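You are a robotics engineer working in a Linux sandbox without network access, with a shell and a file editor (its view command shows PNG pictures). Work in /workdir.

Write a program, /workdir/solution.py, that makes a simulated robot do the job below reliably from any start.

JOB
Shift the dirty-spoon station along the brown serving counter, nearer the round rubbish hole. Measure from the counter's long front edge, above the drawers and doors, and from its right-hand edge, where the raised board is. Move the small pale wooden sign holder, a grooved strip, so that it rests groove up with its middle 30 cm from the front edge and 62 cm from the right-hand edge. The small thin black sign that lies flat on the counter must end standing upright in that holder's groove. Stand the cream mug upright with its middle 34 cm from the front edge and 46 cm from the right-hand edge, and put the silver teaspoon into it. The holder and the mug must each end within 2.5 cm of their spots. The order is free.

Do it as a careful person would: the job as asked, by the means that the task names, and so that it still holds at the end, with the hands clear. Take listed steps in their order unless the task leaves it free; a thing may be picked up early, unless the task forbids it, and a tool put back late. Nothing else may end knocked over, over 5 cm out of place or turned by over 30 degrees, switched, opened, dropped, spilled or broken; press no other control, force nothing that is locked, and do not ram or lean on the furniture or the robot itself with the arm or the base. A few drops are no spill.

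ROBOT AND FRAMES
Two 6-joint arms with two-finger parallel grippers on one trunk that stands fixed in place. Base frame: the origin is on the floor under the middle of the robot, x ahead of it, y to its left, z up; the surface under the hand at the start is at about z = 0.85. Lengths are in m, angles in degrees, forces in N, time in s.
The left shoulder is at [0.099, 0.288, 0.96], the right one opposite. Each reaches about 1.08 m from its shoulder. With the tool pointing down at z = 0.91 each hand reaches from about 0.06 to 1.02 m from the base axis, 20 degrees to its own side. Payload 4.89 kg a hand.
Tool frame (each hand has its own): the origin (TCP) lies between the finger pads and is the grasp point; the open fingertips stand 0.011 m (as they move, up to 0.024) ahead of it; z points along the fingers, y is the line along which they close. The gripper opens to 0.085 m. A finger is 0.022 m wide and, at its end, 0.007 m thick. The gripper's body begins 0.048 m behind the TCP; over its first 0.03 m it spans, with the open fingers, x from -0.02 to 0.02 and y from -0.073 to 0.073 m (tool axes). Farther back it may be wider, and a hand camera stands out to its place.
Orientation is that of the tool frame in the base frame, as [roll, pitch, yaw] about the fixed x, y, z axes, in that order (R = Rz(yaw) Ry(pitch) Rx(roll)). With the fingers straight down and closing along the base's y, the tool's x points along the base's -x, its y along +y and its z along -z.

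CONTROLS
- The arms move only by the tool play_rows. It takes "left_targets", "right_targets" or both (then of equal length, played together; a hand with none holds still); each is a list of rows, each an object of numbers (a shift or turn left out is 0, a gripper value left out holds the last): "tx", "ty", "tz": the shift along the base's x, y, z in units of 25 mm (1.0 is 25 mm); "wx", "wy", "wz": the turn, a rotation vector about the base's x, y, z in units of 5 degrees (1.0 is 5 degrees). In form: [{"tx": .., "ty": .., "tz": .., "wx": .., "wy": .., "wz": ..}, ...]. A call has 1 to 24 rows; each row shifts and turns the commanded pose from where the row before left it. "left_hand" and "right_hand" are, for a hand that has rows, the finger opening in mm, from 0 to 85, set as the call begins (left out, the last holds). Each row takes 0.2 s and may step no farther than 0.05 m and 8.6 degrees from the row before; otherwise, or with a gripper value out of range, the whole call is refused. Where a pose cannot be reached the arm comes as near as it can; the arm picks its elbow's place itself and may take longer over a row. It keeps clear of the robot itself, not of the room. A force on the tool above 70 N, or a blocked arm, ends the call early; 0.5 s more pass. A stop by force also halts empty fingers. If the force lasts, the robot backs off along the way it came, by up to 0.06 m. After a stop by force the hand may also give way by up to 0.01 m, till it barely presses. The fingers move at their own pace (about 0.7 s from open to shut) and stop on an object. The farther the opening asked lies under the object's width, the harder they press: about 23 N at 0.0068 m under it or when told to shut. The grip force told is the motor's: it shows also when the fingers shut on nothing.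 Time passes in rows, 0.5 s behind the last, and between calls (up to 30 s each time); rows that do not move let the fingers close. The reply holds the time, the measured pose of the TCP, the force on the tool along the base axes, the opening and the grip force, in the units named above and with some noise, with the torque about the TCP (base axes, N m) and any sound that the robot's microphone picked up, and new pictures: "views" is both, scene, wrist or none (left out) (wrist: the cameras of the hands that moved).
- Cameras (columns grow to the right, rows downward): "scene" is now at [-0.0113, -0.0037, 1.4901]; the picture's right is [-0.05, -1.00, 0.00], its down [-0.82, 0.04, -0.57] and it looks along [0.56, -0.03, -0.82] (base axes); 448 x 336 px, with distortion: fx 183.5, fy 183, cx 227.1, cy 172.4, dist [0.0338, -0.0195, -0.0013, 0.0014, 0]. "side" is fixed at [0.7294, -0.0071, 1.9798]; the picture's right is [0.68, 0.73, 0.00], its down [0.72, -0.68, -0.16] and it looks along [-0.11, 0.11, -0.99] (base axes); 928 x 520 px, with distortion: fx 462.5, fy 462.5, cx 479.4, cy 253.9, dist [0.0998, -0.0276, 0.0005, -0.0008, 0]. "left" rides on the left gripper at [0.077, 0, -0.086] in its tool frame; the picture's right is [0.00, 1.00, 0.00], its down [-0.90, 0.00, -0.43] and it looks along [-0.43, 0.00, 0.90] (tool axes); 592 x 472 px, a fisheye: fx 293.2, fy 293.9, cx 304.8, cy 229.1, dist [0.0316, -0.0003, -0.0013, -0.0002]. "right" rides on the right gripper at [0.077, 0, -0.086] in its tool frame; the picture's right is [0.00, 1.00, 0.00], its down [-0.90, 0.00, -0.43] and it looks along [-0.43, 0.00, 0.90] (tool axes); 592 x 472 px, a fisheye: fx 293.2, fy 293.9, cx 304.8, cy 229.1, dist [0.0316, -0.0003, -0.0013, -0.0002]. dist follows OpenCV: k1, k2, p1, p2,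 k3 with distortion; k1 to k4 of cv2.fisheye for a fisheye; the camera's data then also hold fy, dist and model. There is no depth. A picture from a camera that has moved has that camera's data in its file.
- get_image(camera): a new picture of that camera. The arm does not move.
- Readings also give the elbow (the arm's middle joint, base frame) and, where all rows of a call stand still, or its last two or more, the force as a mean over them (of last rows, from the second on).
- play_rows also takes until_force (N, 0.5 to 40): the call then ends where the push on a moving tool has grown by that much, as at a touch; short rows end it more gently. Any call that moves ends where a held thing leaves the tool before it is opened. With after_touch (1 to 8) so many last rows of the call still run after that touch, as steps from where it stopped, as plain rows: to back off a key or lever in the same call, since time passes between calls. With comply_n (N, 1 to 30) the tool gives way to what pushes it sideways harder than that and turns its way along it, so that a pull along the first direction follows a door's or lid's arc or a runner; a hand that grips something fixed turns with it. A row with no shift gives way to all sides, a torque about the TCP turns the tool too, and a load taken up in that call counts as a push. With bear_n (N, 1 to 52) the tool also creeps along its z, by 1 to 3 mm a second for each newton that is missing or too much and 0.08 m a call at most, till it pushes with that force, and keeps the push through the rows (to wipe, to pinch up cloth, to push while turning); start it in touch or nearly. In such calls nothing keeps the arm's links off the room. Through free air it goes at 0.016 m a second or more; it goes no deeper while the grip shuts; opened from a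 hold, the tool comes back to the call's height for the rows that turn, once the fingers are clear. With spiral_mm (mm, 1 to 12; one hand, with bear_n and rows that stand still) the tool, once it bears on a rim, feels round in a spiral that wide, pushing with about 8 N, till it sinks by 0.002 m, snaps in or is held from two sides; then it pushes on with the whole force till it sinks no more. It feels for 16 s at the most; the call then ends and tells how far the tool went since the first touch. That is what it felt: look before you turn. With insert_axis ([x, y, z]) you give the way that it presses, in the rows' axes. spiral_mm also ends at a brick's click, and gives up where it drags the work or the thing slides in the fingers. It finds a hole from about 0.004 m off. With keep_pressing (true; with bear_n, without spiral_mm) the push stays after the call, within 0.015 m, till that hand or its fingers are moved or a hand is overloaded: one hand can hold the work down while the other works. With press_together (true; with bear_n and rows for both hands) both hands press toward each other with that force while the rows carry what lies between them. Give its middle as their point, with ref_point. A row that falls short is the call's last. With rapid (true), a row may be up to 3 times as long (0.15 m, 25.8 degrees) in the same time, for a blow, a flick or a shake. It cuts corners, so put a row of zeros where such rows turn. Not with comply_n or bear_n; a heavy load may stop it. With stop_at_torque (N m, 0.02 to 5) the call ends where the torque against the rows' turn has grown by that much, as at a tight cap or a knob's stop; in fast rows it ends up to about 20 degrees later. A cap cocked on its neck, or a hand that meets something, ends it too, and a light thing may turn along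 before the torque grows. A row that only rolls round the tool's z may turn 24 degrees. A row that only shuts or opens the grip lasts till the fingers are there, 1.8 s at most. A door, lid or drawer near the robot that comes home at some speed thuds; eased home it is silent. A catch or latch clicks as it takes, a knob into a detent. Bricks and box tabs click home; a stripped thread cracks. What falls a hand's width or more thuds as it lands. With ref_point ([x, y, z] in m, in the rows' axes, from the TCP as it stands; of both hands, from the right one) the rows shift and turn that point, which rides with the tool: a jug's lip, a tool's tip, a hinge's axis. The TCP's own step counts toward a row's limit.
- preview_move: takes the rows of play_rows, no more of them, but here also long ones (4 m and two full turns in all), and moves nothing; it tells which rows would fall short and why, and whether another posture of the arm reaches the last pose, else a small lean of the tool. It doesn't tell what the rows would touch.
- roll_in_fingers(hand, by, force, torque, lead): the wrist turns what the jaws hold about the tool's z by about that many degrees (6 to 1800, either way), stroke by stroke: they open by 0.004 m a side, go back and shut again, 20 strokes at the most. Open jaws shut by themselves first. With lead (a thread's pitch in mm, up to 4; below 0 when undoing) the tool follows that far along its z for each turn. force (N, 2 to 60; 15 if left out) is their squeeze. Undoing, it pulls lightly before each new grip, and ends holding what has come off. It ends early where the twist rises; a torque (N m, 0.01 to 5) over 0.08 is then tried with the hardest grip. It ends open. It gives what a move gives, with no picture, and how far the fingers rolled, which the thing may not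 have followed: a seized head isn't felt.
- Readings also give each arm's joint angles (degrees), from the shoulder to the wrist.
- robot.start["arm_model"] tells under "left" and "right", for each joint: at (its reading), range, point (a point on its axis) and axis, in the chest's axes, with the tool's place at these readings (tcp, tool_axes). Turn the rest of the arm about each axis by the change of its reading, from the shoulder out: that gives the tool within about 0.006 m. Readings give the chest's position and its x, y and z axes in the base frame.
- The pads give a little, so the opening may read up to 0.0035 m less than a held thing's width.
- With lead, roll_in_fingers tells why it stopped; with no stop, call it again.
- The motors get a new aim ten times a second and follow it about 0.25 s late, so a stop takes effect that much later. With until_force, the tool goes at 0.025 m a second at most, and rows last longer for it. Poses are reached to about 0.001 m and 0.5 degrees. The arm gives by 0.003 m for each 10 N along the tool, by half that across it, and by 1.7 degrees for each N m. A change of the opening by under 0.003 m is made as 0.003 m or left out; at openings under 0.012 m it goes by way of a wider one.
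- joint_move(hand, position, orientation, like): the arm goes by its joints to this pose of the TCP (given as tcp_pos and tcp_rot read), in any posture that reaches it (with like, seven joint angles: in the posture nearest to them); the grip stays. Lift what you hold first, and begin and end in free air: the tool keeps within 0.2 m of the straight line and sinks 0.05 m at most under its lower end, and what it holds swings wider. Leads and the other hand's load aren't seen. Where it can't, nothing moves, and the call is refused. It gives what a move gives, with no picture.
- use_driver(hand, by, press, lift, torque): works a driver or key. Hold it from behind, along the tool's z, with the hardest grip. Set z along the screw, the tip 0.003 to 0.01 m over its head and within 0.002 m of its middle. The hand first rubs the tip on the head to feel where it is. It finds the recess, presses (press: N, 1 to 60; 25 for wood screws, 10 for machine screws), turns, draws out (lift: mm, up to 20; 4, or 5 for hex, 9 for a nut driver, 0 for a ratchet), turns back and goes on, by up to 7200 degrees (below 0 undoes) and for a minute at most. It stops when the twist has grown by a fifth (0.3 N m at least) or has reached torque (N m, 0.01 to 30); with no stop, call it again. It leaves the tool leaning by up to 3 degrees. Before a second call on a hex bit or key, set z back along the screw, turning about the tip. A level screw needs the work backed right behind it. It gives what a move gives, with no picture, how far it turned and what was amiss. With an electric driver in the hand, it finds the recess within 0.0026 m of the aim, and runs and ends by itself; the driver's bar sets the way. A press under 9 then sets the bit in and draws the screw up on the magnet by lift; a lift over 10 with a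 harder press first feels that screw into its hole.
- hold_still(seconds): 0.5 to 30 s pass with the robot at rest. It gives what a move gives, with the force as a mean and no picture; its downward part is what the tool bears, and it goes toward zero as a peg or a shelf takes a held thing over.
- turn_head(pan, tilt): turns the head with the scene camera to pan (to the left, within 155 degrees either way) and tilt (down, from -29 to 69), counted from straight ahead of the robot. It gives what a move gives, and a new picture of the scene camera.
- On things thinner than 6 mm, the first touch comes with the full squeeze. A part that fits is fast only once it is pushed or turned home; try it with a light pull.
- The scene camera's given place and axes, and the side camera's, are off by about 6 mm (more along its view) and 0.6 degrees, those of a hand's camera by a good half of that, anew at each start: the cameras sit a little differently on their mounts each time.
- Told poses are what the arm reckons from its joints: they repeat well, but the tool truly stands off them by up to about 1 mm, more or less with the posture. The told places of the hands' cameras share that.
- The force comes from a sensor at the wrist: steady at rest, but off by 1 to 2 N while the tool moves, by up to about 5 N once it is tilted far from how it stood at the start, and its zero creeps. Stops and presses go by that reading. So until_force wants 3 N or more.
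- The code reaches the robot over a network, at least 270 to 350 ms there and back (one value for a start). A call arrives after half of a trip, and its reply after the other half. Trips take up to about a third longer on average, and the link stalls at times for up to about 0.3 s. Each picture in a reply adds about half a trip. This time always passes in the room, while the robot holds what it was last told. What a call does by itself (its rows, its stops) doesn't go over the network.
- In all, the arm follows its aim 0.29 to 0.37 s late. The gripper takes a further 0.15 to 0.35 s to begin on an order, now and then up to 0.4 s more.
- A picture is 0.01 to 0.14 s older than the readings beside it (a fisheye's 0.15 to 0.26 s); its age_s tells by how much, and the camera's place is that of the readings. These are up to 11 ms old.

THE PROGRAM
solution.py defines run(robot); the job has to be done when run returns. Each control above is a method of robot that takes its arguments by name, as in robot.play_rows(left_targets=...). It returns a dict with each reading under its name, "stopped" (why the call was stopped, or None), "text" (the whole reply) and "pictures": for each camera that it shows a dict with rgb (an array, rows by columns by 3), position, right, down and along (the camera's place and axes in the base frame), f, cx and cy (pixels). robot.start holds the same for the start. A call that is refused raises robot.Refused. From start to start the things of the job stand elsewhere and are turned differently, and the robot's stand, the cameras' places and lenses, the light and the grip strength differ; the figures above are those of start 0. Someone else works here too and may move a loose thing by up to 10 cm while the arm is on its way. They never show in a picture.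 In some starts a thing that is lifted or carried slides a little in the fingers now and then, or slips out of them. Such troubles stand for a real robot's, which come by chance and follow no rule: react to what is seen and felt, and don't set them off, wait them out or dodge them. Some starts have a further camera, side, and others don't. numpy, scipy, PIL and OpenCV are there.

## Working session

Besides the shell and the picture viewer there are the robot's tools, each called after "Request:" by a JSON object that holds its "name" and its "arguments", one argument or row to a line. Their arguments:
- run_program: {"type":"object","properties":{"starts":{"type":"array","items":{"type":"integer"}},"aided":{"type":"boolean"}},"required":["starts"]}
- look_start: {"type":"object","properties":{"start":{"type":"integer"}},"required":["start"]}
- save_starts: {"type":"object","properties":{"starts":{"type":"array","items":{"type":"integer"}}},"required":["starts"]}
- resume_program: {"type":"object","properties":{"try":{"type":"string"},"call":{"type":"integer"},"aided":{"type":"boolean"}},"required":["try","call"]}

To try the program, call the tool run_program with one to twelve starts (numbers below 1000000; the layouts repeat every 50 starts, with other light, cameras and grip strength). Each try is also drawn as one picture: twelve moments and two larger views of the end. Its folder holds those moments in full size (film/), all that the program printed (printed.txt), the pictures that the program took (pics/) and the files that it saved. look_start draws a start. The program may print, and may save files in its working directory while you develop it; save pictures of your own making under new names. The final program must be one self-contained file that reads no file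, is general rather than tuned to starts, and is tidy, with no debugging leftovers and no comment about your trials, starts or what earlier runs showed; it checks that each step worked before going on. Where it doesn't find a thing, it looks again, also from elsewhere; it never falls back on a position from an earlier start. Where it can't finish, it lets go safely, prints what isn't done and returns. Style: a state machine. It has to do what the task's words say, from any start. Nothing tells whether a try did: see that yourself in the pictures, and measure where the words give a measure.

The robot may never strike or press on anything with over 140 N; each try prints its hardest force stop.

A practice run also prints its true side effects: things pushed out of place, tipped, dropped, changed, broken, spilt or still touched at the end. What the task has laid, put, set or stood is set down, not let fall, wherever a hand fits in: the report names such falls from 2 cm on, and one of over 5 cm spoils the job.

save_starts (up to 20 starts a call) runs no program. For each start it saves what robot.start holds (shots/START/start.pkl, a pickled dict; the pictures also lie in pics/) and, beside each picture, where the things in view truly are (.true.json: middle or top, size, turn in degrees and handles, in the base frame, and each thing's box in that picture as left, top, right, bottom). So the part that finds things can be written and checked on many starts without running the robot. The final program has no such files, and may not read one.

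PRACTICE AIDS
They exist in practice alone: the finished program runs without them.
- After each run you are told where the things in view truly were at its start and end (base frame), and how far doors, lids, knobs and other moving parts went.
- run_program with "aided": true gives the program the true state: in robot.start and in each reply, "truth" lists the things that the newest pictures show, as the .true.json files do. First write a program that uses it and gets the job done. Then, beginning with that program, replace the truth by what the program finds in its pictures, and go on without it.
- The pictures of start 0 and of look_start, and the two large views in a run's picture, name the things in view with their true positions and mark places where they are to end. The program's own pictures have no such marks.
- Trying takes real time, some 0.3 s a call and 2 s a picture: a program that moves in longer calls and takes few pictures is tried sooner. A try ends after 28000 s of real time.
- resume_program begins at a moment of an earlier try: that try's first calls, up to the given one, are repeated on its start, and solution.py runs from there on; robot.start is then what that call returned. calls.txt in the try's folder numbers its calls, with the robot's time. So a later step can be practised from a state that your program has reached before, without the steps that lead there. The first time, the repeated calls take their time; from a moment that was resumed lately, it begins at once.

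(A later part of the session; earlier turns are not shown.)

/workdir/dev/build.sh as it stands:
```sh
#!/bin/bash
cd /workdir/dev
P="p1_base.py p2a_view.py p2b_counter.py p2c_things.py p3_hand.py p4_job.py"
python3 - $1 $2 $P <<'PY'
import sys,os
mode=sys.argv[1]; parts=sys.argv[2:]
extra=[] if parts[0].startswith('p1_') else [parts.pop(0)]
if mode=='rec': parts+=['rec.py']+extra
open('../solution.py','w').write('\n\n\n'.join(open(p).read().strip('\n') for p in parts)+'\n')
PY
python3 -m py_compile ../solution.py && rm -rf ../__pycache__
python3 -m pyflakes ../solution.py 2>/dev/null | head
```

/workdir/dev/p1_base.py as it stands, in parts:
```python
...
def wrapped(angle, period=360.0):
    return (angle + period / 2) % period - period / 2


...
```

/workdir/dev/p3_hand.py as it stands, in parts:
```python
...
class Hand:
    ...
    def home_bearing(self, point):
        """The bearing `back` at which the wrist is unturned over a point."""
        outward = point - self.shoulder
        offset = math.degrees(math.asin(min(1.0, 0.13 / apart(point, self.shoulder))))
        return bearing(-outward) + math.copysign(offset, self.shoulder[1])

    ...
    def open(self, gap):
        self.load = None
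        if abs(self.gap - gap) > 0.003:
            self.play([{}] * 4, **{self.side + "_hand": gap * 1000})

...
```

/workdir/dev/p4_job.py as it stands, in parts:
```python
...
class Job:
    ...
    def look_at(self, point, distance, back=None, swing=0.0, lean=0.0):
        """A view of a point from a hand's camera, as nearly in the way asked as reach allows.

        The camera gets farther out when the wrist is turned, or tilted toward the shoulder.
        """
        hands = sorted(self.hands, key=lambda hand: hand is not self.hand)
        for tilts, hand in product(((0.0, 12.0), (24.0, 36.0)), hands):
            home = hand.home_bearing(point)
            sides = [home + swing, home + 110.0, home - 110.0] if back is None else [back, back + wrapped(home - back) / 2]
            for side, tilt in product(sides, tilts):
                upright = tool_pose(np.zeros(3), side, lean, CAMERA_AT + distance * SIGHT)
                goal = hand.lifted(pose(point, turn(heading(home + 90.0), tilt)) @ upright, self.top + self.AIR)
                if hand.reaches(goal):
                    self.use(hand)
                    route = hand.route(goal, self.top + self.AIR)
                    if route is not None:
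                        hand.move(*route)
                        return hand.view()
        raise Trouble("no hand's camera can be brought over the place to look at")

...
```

```bash
cd /workdir/dev; cat p2a_view.py p2b_counter.py p2c_things.py
```

```text
# ------------------------------------------------------------------ pictures

class View:
    """A picture with its camera's pose.  A hand camera's view leaves out the gripper."""

    def __init__(self, picture, mount=None, tool=None, gap=None):
        self.tool, self.mount = tool, np.eye(4) if mount is None else mount
        axes = np.column_stack([picture["right"], picture["down"], picture["along"]])
        self.told = pose(picture["position"], Rotation.from_matrix(axes).as_matrix())
        self.pose = self.told @ self.mount
        self.position = self.pose[:3, 3]
        self.focus = np.array([picture["f"], picture.get("fy", picture["f"])])
        self.centre = np.array([picture["cx"], picture["cy"]])
        self.fisheye = picture.get("model") == "fisheye"
        self.dist = np.asarray(picture.get("dist", np.zeros(5)), float)
        self.rgb = picture["rgb"].astype(np.float32)
        self.free = np.ones(self.rgb.shape[:2], np.float32)
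        if tool is not None:
            self.mask_gripper(gap)

    def mask_gripper(self, gap):
        """Mark the pixels that show the gripper or lie outside the lens's circle."""
        rows, columns = np.indices(self.free.shape)
        self.free[np.hypot(columns - self.centre[0], rows - self.centre[1]) > 1.08 * self.focus[0]] = 0
        half, tip = gap / 2, TIP - 0.012 * (gap / 0.085) ** 2.5
        boxes = [((-0.04, 0.04), (-0.045, 0.045), (-0.08, -0.055))]
        for side in (1, -1):
            boxes += [((-0.012, 0.013), (side * (half - 0.002), side * (half + 0.016)), (tip - 0.04, tip + 0.002)),
                      ((-0.02, 0.02), (side * (half - 0.004), side * (half + 0.034)), (tip - 0.055, tip - 0.036)),
                      ((-0.02, 0.021), (side * max(half - 0.02, 0.002), side * 0.075), (-0.07, tip - 0.052))]
        for box in boxes:
            points = np.array(list(product(*(np.linspace(*span, 4) for span in box))))
            outline = cv2.convexHull(self.project(placed(self.tool, points)).astype(np.int32))
            cv2.fillConvexPoly(self.free, outline, 0)

    def recast(self, points, mount, level):
        """Where the lines of sight to points would meet a level, were the camera mounted otherwise."""
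        camera = self.told @ mount
        rays = (points - self.position) @ self.pose[:3, :3] @ camera[:3, :3].T
        return camera[:3, 3] + rays * ((level - camera[2, 3]) / rays[..., 2:])

    def project(self, points):
        """Pixels (column, row) at which points appear."""
        x, y, z = np.moveaxis((points - self.position) @ self.pose[:3, :3], -1, 0)
        if self.fisheye:
            radius = np.maximum(np.hypot(x, y), 1e-9)
            angle = np.arctan2(radius, z)
            scale = angle * np.polyval([*self.dist[3::-1], 1.0], np.minimum(angle, 1.5) ** 2) / radius
            x, y = x * scale, y * scale
        else:
            k1, k2, p1, p2, k3 = self.dist
            x, y = x / np.maximum(z, 1e-3), y / np.maximum(z, 1e-3)
            square = np.minimum(x * x + y * y, 2.5)
            scale = np.polyval([k3, k2, k1, 1.0], square)
            x, y = (x * scale + 2 * p1 * x * y + p2 * (square + 2 * x * x),
                    y * scale + 2 * p2 * x * y + p1 * (square + 2 * y * y))
        return np.stack([x, y], axis=-1) * self.focus + self.centre

    def sample(self, image, points):
        """An image's values where the points appear, and whether each is in view."""
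        pixels = np.clip(self.project(points), -1e4, 1e4).astype(np.float32)
        grid = pixels if pixels.ndim == 3 else pixels.reshape(1, -1, 2)
        values = cv2.remap(image, grid, None, cv2.INTER_LINEAR, borderMode=cv2.BORDER_REPLICATE)
        visible = cv2.remap(self.free, grid, None, cv2.INTER_LINEAR) > 0.99
        return values.reshape(pixels.shape[:-1] + image.shape[2:]), visible.reshape(pixels.shape[:-1])


def plane_grid(frame, xs, ys):
    """Points of a frame's xy plane, with x along the columns and y along the rows."""
    x, y = np.meshgrid(xs, ys)
    return placed(frame, np.stack([x, y, np.zeros_like(x)], axis=-1))


# --------------------------------------------------------------- the counter

def orangeness(rgb):
    """About 0.8 on the counter's wood, 0.45 on cream and 0 on grey."""
    return (rgb[..., 0] - rgb[..., 2]) / (rgb[..., 0] + 25.0)


def woodness(rgb):
    return np.clip(orangeness(rgb) / 0.4 - 0.5, 0.0, 1.0)


def measure_mount(views, patch):
    """Correction of a camera's told pose, and the counter's height, that make views of the grain agree."""
    span = np.arange(-0.16, 0.16, 0.001)
    grid = plane_grid(lying(patch, 0.0), span, span)
    grains, usable = [], []
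    for view in views:
        rgb, visible = view.sample(view.rgb, grid)
        shade = np.log(rgb[..., 0] + rgb[..., 1] + 20.0)
        grain = cv2.GaussianBlur(shade, (0, 0), 1.0) - cv2.GaussianBlur(shade, (0, 0), 6.0)
        grain /= np.sqrt(cv2.GaussianBlur(grain * grain, (0, 0), 10.0) + 1e-4)
        grains.append(np.clip(128 + 45 * grain, 0, 255).astype(np.uint8))
        wood = visible & (cv2.GaussianBlur(woodness(rgb), (0, 0), 1.5) > 0.6)
        usable.append(cv2.erode(wood.astype(np.uint8), np.ones((27, 27), np.uint8)))
    matches = []
    for a, b in combinations(range(len(views)), 2):
        here = cv2.goodFeaturesToTrack(grains[a], 120, 0.05, 10, mask=usable[a] & usable[b], blockSize=15)
        if here is None:
            continue
        there = cv2.calcOpticalFlowPyrLK(grains[a], grains[b], here, None, winSize=(29, 29), maxLevel=2)[0]
        again = cv2.calcOpticalFlowPyrLK(grains[b], grains[a], there, None, winSize=(29, 29), maxLevel=2)[0]
        good = np.linalg.norm(again - here, axis=-1) < 0.3
        matches.append([(views[i], grid[0, 0] + np.pad(0.001 * cells[good], ((0, 0), (0, 1))))
                        for i, cells in ((a, here), (b, there))])
    if sum(len(match[0][1]) for match in matches) < 40:
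        raise Trouble("too little of the wood's grain is seen to measure the camera")

    def unpack(values):
        return pose(0.004 * values[:3], cv2.Rodrigues(0.007 * values[3:6])[0]), patch[2] + 0.01 * values[6]

    def misfit(values):
        mount, top = unpack(values)
        spots = [[view.recast(points, mount, top) for view, points in match] for match in matches]
        return np.concatenate([(first - second)[:, :2].ravel() / 0.0005 for first, second in spots] + [values])

    values = least_squares(misfit, np.zeros(7), loss="soft_l1").x
    values = least_squares(misfit, values, loss="cauchy").x
    if np.median(np.abs(misfit(values))) > 1.5:
        raise Trouble("the views of the wood's grain do not agree")
    return unpack(values)
def rough_counter(view, top):
    """The counter as the head camera shows it: its front edge is the longest border of bright wood."""
    cue = np.log(np.maximum(view.rgb[..., 0] - view.rgb[..., 2], 0.0) + 25.0)
    depths, sides = np.arange(0.0, 1.0, 0.005), np.arange(-1.3, 1.3, 0.01)
    best, counter = 0.0, None
    for yaw in np.arange(-100.0, 100.0, 1.0):
        frame = lying(top * UP, yaw)
        image, visible = view.sample(cue, plane_grid(frame, depths, sides))
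        rise = (image[:, 6:] - image[:, :-6]) * (visible[:, 6:] & visible[:, :-6])
        total = np.cumsum(np.tanh(2.0 * (rise - 0.25)), axis=0)
        runs = total - np.minimum.accumulate(total, axis=0)
        last, column = np.unravel_index(np.argmax(runs), runs.shape)
        if runs[last, column] > best:
            best, first = runs[last, column], np.argmin(total[:last + 1, column])
            counter = CounterTop(placed(frame, [depths[column + 3], sides[first], 0.0]), yaw, sides[last] - sides[first])
    if counter is None or counter.length < 0.9:
        raise Trouble("the head camera does not show the counter's front edge")
    return counter


def border(view, frame, xs, ys):
    """For each y of a frame's xy plane, the point at which the wood most clearly begins along x."""
    grid = plane_grid(frame, xs, ys)
    rgb, visible = view.sample(cv2.GaussianBlur(view.rgb, (0, 0), 0.7), grid)
    wood, glow = woodness(rgb), rgb[..., 0] - rgb[..., 2]
    points = []
    for row in range(len(ys)):
        rise = np.convolve(wood[row], np.r_[np.ones(12), 0.0, -np.ones(12)] / 12, "valid")
        column = np.argmax(rise) + 12
        if rise.max() > 0.6 and visible[row, column - 12:column + 13].all():
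            slope = np.gradient(glow[row])[column - 6:column + 7]
            weight = np.maximum(slope - 0.5 * slope.max(), 0.0) + 1e-9
            points.append(weight @ grid[row, column - 6:column + 7] / weight.sum())
    return np.reshape(points, (-1, 3))


def measure_counter(views, rough):
    """The counter's front and right-hand edges, from hand camera views that go along it to the right."""
    across = np.arange(-0.08, 0.08, 0.001)
    front = np.vstack([border(view, lying(rough.point(0.0, rough.measure(view.position)[1]), rough.yaw),
                              across, np.arange(-0.2, 0.2, 0.004)) for view in views])
    depths, sides = rough.measure(front)
    if len(front) < 80:
        raise Trouble("too little of the counter's front edge is seen")
    line = [0.0, np.median(depths)]
    for scale in (0.01, 0.003, 0.001):
        line = least_squares(lambda x: np.polyval(x, sides) - depths, line, loss="cauchy", f_scale=scale).x
    on_line = sides[np.abs(np.polyval(line, sides) - depths) < 0.002]
    if len(on_line) < 80 or np.ptp(on_line) < 0.5:
        raise Trouble("the counter's front edge is not seen as a straight line")
    yaw = rough.yaw - math.degrees(math.atan(line[0]))
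    counter = CounterTop(rough.point(line[1] - EDGE_ROUNDING, 0.0), yaw, rough.length)

    right = counter.measure(border(views[-1], lying(counter.point(0.2, 0.0), counter.yaw + 90.0),
                                   np.arange(-0.13, 0.13, 0.001), np.arange(-0.1, 0.1, 0.003)))[1]
    agreeing = np.abs(right - right[:, None]) < 0.002
    if len(right) == 0 or agreeing.sum(axis=1).max() < 20:
        raise Trouble("the counter's right-hand edge is not seen")
    end = np.mean(right[agreeing[np.argmax(agreeing.sum(axis=1))]])
    return CounterTop(counter.point(0.0, end), counter.yaw, rough.length - end)


# -------------------------------------------------------------------- things

# Cues that set a thing off from the wood, scaled so that a clear edge is a step of more than 1.

def whiteness(rgb):
    return 7.0 * np.log(rgb[..., 2] + 25.0)


def paleness(rgb):
    return 4.0 * np.log(rgb[..., 2] + 25.0)


def greyness(rgb):
    return 4.5 * np.log((rgb[..., 2] + 25.0) / (rgb[..., 0] + 25.0))


def darkness(rgb):
    return -3.5 * np.log(rgb[..., 0] + 25.0)


def edge(corners, spacing=0.006):
    """Points along a polyline, with the normals to its right."""
    corners = np.array(corners, float)
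    reach = np.r_[0.0, np.cumsum(np.linalg.norm(np.diff(corners, axis=0), axis=1))]
    stops = np.linspace(0.0, reach[-1], max(2, round(reach[-1] / spacing) + 1))
    line = np.column_stack([np.interp(stops, reach, column) for column in corners.T])
    along = np.diff(line, axis=0)
    return np.column_stack([line[:-1] + along / 2, along[:, ::-1] * [1, -1] / np.linalg.norm(along, axis=1)[:, None]])


def oval(middle, length, width):
    return heading(np.linspace(0.0, 360.0, 73))[:, :2] * [length / 2, width / 2] + [middle, 0.0]


def outlines():
    """Edges of the things as seen from above, each run so that the thing's cue is high on its left."""
    rim = [oval(0.0, 2 * MUG_RADIUS, 2 * MUG_RADIUS), oval(0.0, *[2 * (MUG_RADIUS - MUG_WALL)] * 2)[::-1]]
    x, outer, inner = HOLDER_LENGTH / 2, HOLDER_WIDTH / 2, GROOVE_WIDTH / 2
    cheek = np.array([(-x, inner), (x, inner), (x, outer), (-x, outer), (-x, inner)])
    cheeks = [side * cheek[i:i + 2] for side in (1, -1) for i in range(4)]
    flank = np.array([(-0.060, 0.0036), (-0.052, 0.0045), (-0.020, 0.0030), (0.0, 0.0023), (0.020, 0.0022)])
    spoon = [flank * [1, -1], flank[::-1], oval(0.044, 0.042, 0.027), [(-0.064, 0.002), (-0.064, -0.002)]]
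    y = np.linspace(-SIGN_WIDTH / 2, SIGN_WIDTH / 2, 25)
    crest = np.column_stack([SIGN_SHOULDER + (SIGN_HEIGHT - SIGN_SHOULDER) * np.cos(np.pi * y / SIGN_WIDTH) ** 2, y])
    sign = [crest, [crest[-1], (0.0, y[-1])], [(0.0, y[-1]), (0.0, y[0])], [(0.0, y[0]), crest[0]]]
    sign = [np.subtract(part, (SIGN_HEIGHT / 2, 0.0)) for part in sign]
    return {thing: np.vstack([edge(part) for part in parts])
            for thing, parts in ((MUG, rim), (HOLDER, cheeks), (SPOON, spoon), (SIGN, sign))}


OUTLINES = outlines()
# The cue that sets a thing off from the wood, its outline's height, the turn after
# which that outline repeats, and the least match that counts as the thing.
Look = namedtuple("Look", "cue height period match")
LOOKS = {MUG: Look(whiteness, MUG_HEIGHT, 1.0, 0.5), HOLDER: Look(paleness, HOLDER_HEIGHT, 180.0, 0.55),
         SPOON: Look(greyness, 0.006, 360.0, 0.5), SIGN: Look(darkness, SIGN_THICKNESS, 360.0, 0.5)}


def spread(outline, frame):
    """An outline's points and normals, laid in a frame's xy plane."""
    axes = frame[:3, :2].T
    return frame[:3, 3] + outline[:, :2] @ axes, outline[:, 2:] @ axes


def slopes(view, cue, points, normals, across, offsets):
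    """How surely the cue falls outward along each normal, how steeply, and whether that is in view."""
    step = max(0.0006, 0.9 * np.median(np.linalg.norm(points - view.position, axis=1)) / view.focus[0])
    line = points[:, None] + offsets[:, None] * normals[:, None]
    (inner, seen), (outer, also), (left, _), (right, _) = (
        view.sample(cue, line + step * way[:, None]) for way in (-normals, normals, across, -across))
    fall = inner - outer
    return np.maximum(fall, 0.0) ** 2 / (fall ** 2 + (left - right) ** 2 + 1.0), fall, np.all(seen & also, axis=1)


def match(view, cue, outline, frame):
    """How well an outline fits a picture, from 0 to 1; the hidden parts count for little."""
    points, normals = spread(outline, frame)
    sure, _, seen = slopes(view, cue, points, normals, np.cross(frame[:3, 2], normals), np.array([-0.0005, 0.0, 0.0005]))
    return np.sum(sure.max(axis=1)[seen]) / max(seen.sum(), 0.7 * len(seen))


def snapped(view, cue, outline, place):
    """A place shifted and turned until the outline lies on the picture's edges."""
    for reach in (0.003, 0.002, 0.0015):
        points, normals = spread(outline, lying(*place))
        offsets = np.linspace(-reach, reach, 25)
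        sure, fall, seen = slopes(view, cue, points, normals, np.cross(UP, normals), offsets)
        strength = np.maximum(fall / np.maximum(fall.max(axis=1, keepdims=True), 1e-6) - 0.6, 0.0) + 1e-9
        gaps = strength @ offsets / strength.sum(axis=1)
        weights = seen * sure.max(axis=1) ** 2
        design = np.column_stack([normals[:, :2], np.cross(points - place.at, normals)[:, 2] / 0.05])
        change = np.zeros(3)
        for scale in (0.003, 0.001, 0.0005):
            trust = weights / (1.0 + ((gaps - design @ change) / scale) ** 2)
            change = np.linalg.solve(design.T * trust @ design + 0.05 * np.eye(3), design.T * trust @ gaps)
        place = Place(place.at + [*change[:2], 0.0], place.yaw + math.degrees(change[2] / 0.05))
    return place


def candidates(view, cue, outline, period, counter, centre, radius):
    """The few places around a centre at which most of an outline meets edges that run its way."""
    cell = 0.0015
    inner, margin = round(radius / cell), round(0.07 / cell)
    span = np.arange(-inner - margin, inner + margin + 1) * cell
    grid = plane_grid(lying(centre, 0.0), span, span)
    image, visible = view.sample(cue, grid)
    down, across = np.gradient(-2.0 * cv2.GaussianBlur(image, (0, 0), 0.7))
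    weight = visible / np.sqrt(down ** 2 + across ** 2 + 1.0)
    falls = [np.float32(np.maximum((x * across + y * down) * weight, 0.0) ** 2)
             for x, y, _ in heading(np.arange(0.0, 360.0, 10.0))]
    size = 2 * inner + 1
    best, best_yaw = np.zeros((size, size), np.float32), np.zeros((size, size))
    for yaw in np.arange(0.0, period, 3.0):
        points, normals = spread(outline, lying(np.zeros(3), yaw))
        score = np.zeros_like(best)
        for (column, row), normal in zip(np.rint(points[:, :2] / cell).astype(int) + margin, normals):
            score += falls[round(bearing(normal) / 10.0) % 36][row:row + size, column:column + size]
        best_yaw[score > best] = yaw
        best = np.maximum(best, score)
    grid = grid[margin:-margin, margin:-margin]
    best *= (np.linalg.norm(grid - centre, axis=-1) <= radius) & counter.is_free_at(grid)
    for _ in range(5):
        column, row = cv2.minMaxLoc(best)[3]
        yield Place(grid[row, column], best_yaw[row, column])
        cv2.circle(best, (column, row), 4, 0.0, -1)


def best_match(thing, view, counter, centre, radius):
    """How well a thing's outline fits at best within a radius of a point on the counter, and where."""
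    look, outline = LOOKS[thing], OUTLINES[thing]
    cue = cv2.GaussianBlur(look.cue(view.rgb), (0, 0), 0.6)
    places = list(candidates(view, cue, outline, look.period, counter, centre + look.height * UP, radius))
    if thing == SIGN:
        places += [Place(at, yaw + 180.0) for at, yaw in places]
    places = [snapped(view, cue, outline, place) for place in places]
    scores = [match(view, cue, outline, lying(*place)) for place in places]
    at, yaw = places[np.argmax(scores)]
    return max(scores), Place(at - look.height * UP, yaw)


def find(thing, view, counter, centre, radius):
    """The place of a thing that rests on the counter within a radius of a point on it, or None."""
    score, place = best_match(thing, view, counter, centre, radius)
    if score < LOOKS[thing].match:
        return None
    return Place(place.at, handle_bearing(view, place.at)) if thing == MUG else place


def still_there(thing, view, counter, place):
    """Whether a close and partial view bears out a thing's place."""
    score, found = best_match(thing, view, counter, place.at, 0.07)
    return score > 0.3 and apart(found.at, place.at) < 0.008


def mug_ahead(view, mug):
    """Whether a camera that is level with the mug has its cream wall in front of it."""
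    toward = heading(bearing(view.position - mug.at))
    wall = pose(mug.at, np.column_stack([np.cross(UP, toward), UP, toward]))
    rgb, _ = view.sample(view.rgb, plane_grid(wall, np.linspace(-0.03, 0.03, 13), np.linspace(0.01, 0.07, 13)))
    return np.percentile(orangeness(rgb), 90) < 0.65


def handle_bearing(view, mug_at):
    """The side on which a pale loop stands out from the mug."""
    cue, bearings = paleness(view.rgb), np.arange(0.0, 360.0, 3.0)
    loop = np.array([(0.052, 0.074), (0.058, 0.073), (0.062, 0.068), (0.065, 0.061), (0.066, 0.052)])
    points = mug_at + loop[:, :1] * heading(bearings)[:, None] + loop[:, 1:] * UP
    sideways = heading(bearings + 90.0)[:, None]
    (left, on_left, on_right, right), seen = zip(*(view.sample(cue, points + aside * sideways)
                                                   for aside in (-0.012, -0.002, 0.002, 0.012)))
    contrast = np.clip(np.minimum(on_left, on_right) - np.maximum(left, right), -0.5, 1.5)
    past_rim = view.recast(points, view.mount, mug_at[2] + MUG_HEIGHT) - mug_at
    seen = np.all(seen, axis=0) & (np.linalg.norm(past_rim[..., :2], axis=-1) > MUG_RADIUS + 0.002)
    score = np.sum(contrast * seen, axis=1)
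    return bearings[np.argmax(score + np.roll(score, 1) + np.roll(score, -1))]


def spoon_in_mug(view, mug):
    """How plainly a shaft runs from inside the mug out over its rim, and at which bearing.

    It is greyer than what lies around the mug, and greyer or darker than the mug itself.
    """
    cues = cv2.GaussianBlur(np.dstack([greyness(view.rgb), darkness(view.rgb)]), (0, 0), 0.7)
    radii = np.array([0.029, 0.032, 0.035, 0.0405, 0.0415, 0.0425, 0.048, 0.053, 0.058])[:, None]
    bearings, shafts = np.arange(0.0, 360.0, 1.5), []
    for slant in np.arange(-0.6, 0.61, 0.15):
        strips, seen = zip(*(view.sample(cues, mug.at + MUG_HEIGHT * UP + radii[..., None] * heading(
            bearings + np.degrees((slant * (radii - MUG_RADIUS) + aside) / radii)))
            for aside in (-0.007, 0.007, -0.0015, 0.0, 0.0015)))
        ridge = (np.max(strips[2:], axis=0) - np.max(strips[:2], axis=0)) * np.all(seen, axis=0)[..., None]
        parts = ridge[:3].max(axis=-1), ridge[3:6].max(axis=-1), ridge[6:, :, 0]
        shafts += zip(np.median(parts, axis=1).min(axis=0), bearings)
    return max(shafts)


def sign_in_holder(view, holder):
    """How well the outline of a sign that is seated in the groove fits, from 0 to 1."""
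    cue, outline = cv2.GaussianBlur(darkness(view.rgb), (0, 0), 0.6), OUTLINES[SIGN] + [SIGN_HEIGHT / 2, 0, 0, 0]
    outline = outline[outline[:, 0] > HOLDER_HEIGHT - GROOVE_FLOOR]
    along = heading(holder.yaw)
    upright = np.column_stack([UP, along, np.cross(UP, along)])
    return max(match(view, cue, outline, pose(holder.at + slide * along + GROOVE_FLOOR * UP, turn(along, tilt) @ upright))
               for slide, tilt in product(np.arange(-0.02, 0.021, 0.001), np.arange(-12.0, 12.1, 1.5)))


def shows_text(view, sign):
    """Whether the face of the flat sign that looks up has lettering on it."""
    span = np.arange(-0.024, 0.024, 0.001)
    shade, seen = view.sample(darkness(view.rgb), plane_grid(lying(sign.at, sign.yaw), span, span))
    return np.mean(seen * np.abs(shade - cv2.GaussianBlur(shade, (0, 0), 4.0))) > 0.4
```

```bash
cd /workdir/dev; cat vt.py dump.py track.py t20.py t23.py; ls /workdir/runs | tail -20
```

```text
# test harness
import sys,pickle,glob,os,json,time
src=''.join(open('/workdir/dev/'+f).read() for f in ['p1_base.py','p2a_view.py','p2b_counter.py','p2c_things.py'] if os.path.exists('/workdir/dev/'+f))
exec(compile(src,'vision','exec'))
NAMES={MUG:'dirty spoon mug',SPOON:'teaspoon',HOLDER:'sign holder',SIGN:'dirty spoons sign'}
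def load(run):
    P=pickle.load(open(f'/workdir/runs/{run}/pics.pkl','rb'))
    for p in P:
        if 'png' in p: p['rgb']=cv2.imdecode(p['png'],1)
    return P
def mkview(p,mount=None): return View(p,mount,p.get('tool'),p.get('gap'))
def true_frame(tr):
    t=tr['middle counter top']; u=heading(t['yaw']+90); v=heading(t['yaw']+180)
    return CounterTop(np.array(t['top'])-0.34*u-0.64*v,t['yaw']+90,1.12)
def calib(P,cam='right'):
    ps=[p for p in P if 'measure_camera' in p['tag'] and p['cam']==cam][:4]
    c=true_frame(P[0]['truth']); sh=np.array([0.06,-0.42 if cam=='right' else 0.42,0])
    patch=c.point(0.17,np.clip(c.measure(sh)[1],0.5,0.8))
    return measure_mount([mkview(p) for p in ps],patch)
RUNS=[os.path.basename(os.path.dirname(f)) for f in sorted(glob.glob('/workdir/runs/*/pics.pkl')) if int(os.path.basename(os.path.dirname(f))[:3])>=9]
def save(name,ims,cols,sc=1):
    ims=[np.clip(i,0,255).astype(np.uint8) for i in ims]; ims=[cv2.cvtColor(i,cv2.COLOR_GRAY2RGB) if i.ndim==2 else i for i in ims]
    h=max(i.shape[0] for i in ims); w=max(i.shape[1] for i in ims); M=np.zeros((h*-(-len(ims)//cols),w*cols,3),np.uint8)
    for k,i in enumerate(ims): M[k//cols*h:k//cols*h+i.shape[0],k%cols*w:k%cols*w+i.shape[1]]=i
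    if sc!=1: M=cv2.resize(M,None,fx=sc,fy=sc,interpolation=cv2.INTER_CUBIC if sc>1 else cv2.INTER_AREA)
    cv2.imwrite('/workdir/v/'+name+'.png',M[...,::-1])
def faceup(p,v,at):
    g=np.linspace(-0.025,0.025,40); x,ok=v.sample(v.rgb,plane_grid(lying(at,0),g,g))
    if ok.mean()<0.3: return False
    b=x[ok][:,2]; return np.percentile(b,92)>np.percentile(b,30)+45
def tplace(p,thing,v=None):
    """true resting place or None"""
    t=p['truth'].get(NAMES[thing])
    if t is None or t.get('yaw') is None: return None
    at=np.array([*t['centre'][:2],0.85]); yaw=t['yaw']+{MUG:-90,SIGN:-90}.get(thing,0)
    z={MUG:.894,SPOON:.855,HOLDER:.859,SIGN:.851}[thing]
    if abs(t['centre'][2]-z)>0.0025: return None
    if thing==MUG: at=at-0.0135*heading(yaw)
    if thing==SIGN and v is not None and faceup(p,v,at): yaw+=180
    return Place(at,yaw)
_C={}
def views(run):
    P=load(run); cal={}
    for cam in('left','right'):
        try: cal[cam]=calib(P,cam)
        except Exception as e: pass
    for i,p in enumerate(P):
        if p['cam'] in cal and p['tag']!='start': yield i,p,mkview(p,cal[p['cam']][0]),cal[p['cam']][1]
def rv(p): return mkview(p,p.get('mount'))
def seen(p,t): return Place(*p['seen'][t])
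import sys,pickle,cv2,numpy as np
def load(run):
    P=pickle.load(open(f'/workdir/runs/{run}/pics.pkl','rb'))
    for p in P:
        if 'png' in p: p['rgb']=cv2.imdecode(p['png'],1)
    return P
if __name__=='__main__':
    run=sys.argv[1]; cols=int(sys.argv[2]); sc=float(sys.argv[3]); P=load(run)
    ims=[]
    for i in map(int,sys.argv[4:]):
        im=cv2.resize(P[i]['rgb'][...,::-1],(int(592*sc),int(472*sc)),interpolation=cv2.INTER_CUBIC if sc>1 else cv2.INTER_AREA).copy()
        cv2.putText(im,f"{i} {P[i]['tag'][-32:]}",(4,14),0,0.45,(0,255,255),1); ims.append(im)
    while len(ims)%cols: ims.append(ims[0]*0)
    cv2.imwrite('/workdir/v/d.png',np.vstack([np.hstack(ims[i:i+cols]) for i in range(0,len(ims),cols)]))
import sys,pickle,numpy as np
N={'dirty spoon mug':'mug','teaspoon':'spoon','sign holder':'holder','dirty spoons sign':'sign'}
for run in sys.argv[1:]:
    P=pickle.load(open(f'/workdir/runs/{run}/pics.pkl','rb')); last={}
    print('==',run,len(P))
    for i,p in enumerate(P):
        for k,n in N.items():
            t=p['truth'].get(k)
            if not t: continue
            cur=(tuple(t['centre']),t.get('yaw'),t['tilt'])
            if k in last and (np.linalg.norm(np.subtract(cur[0],last[k][0]))>0.0025 or abs(cur[2]-last[k][2])>2 or abs((cur[1] or 0)-(last[k][1] or 0))>2):
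                print(f' {i} c{p["n"]} {p["tag"][-34:]} {n} d{np.round(np.subtract(cur[0],last[k][0])*1000).astype(int).tolist()} y{cur[1]} t{cur[2]}')
                last[k]=cur
            last.setdefault(k,cur)
import pickle
src=''.join(open('/workdir/dev/'+f).read()+'\n\n' for f in ['p1_base.py','p2a_view.py','p2b_counter.py','p2c_things.py','p3_hand.py','p4_job.py'])
exec(src)
import json
def true_frame(tr):
    t=tr['middle counter top']; u=heading(t['yaw']+90); v=heading(t['yaw']+180)
    return CounterTop(np.array(t['top'])-0.34*u-0.64*v,t['yaw']+90,1.12)
class R: pass
def job(k):
    r=R(); r.start=pickle.load(open(f'/workdir/shots/{k}/start.pkl','rb')); j=Job(r)
    j.counter=true_frame({t['name']:t for t in json.load(open(f'/workdir/shots/{k}/pics/000_scene.true.json'))['things']}); return j
if __name__=='__main__':
  for k in(28,2,0,20):
    j=job(k); h=j.hands[0]
    for name,pt,d in(('mug',j.counter.point(.34,.46)+.088*UP,.2),('mug0',j.counter.point(.36,.97)+.088*UP,.2),('holder',j.counter.point(.3,.62),.27),('sweep',j.counter.point(.23,.42),.36)):
        print(k,name,[(l,[s for s in(0,45,-45,90,-90,135,-135,180) if h.reaches(tool_pose(pt,h.home_bearing(pt)+s,l,CAMERA_AT+d*SIGHT))]) for l in(0,12,24)])
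from t20 import *
for k in(28,2,0,7,20):
    j=job(k)
    print(k,'aside',[h.reaches(tool_pose(np.array([*(h.shoulder+0.38*heading(math.copysign(70,h.shoulder[1])))[:2],1.23]),h.home_bearing(h.shoulder+0.38*heading(math.copysign(70,h.shoulder[1]))))) for h in j.hands])
    for name,pt,d in(('mug',j.counter.point(.34,.46)+.088*UP,.2),('mug0',j.counter.point(.36,.97)+.088*UP,.2),('holder',j.counter.point(.3,.62),.27),('holder0',j.counter.point(.31,1.035),.27),('sweep',j.counter.point(.23,.42),.36),('sweep4',j.counter.point(.23,1.15),.36)):
        out=[]
        for h in j.hands:
            home=h.home_bearing(pt)
            out.append([(t,s) for t in(0,12,24,36) for s in(0,110,-110) if h.reaches(pose(pt,turn(heading(home+90),t))@tool_pose(np.zeros(3),home+s,0,CAMERA_AT+d*SIGHT))][:4])
        print('  ',name,out)
003_start20
004_start0
005_start7
006_start1
007_start1
008_start2
009_start2
010_start0
010_start20
010_start28
010_start53
010_start55
010_start61
011_start55
011_start61
012_start100
012_start107
012_start120
012_start128
```

```bash
cd /workdir/dev; python3 - <<'E'
s=open('p4_job.py').read()
old=s[s.index("        for tilts, hand in product(((0.0, 12.0), (24.0, 36.0)), hands):"):s.index("            for side, tilt in product(sides, tilts):")]
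new='''        for tilts, hand in product(((0.0, 12.0), (24.0,), (36.0,)), hands):
            home = hand.home_bearing(point)
            if back is None:
                sides = home + np.array([swing, swing / 2 + 110.0, swing / 2 - 110.0, 110.0, -110.0])
            else:
                sides = [back, back + wrapped(home - back) / 2]
'''
s=s.replace(old,new)
open('p4_job.py','w').write(s)
E
./build.sh rec
```

```text
(no output)
```

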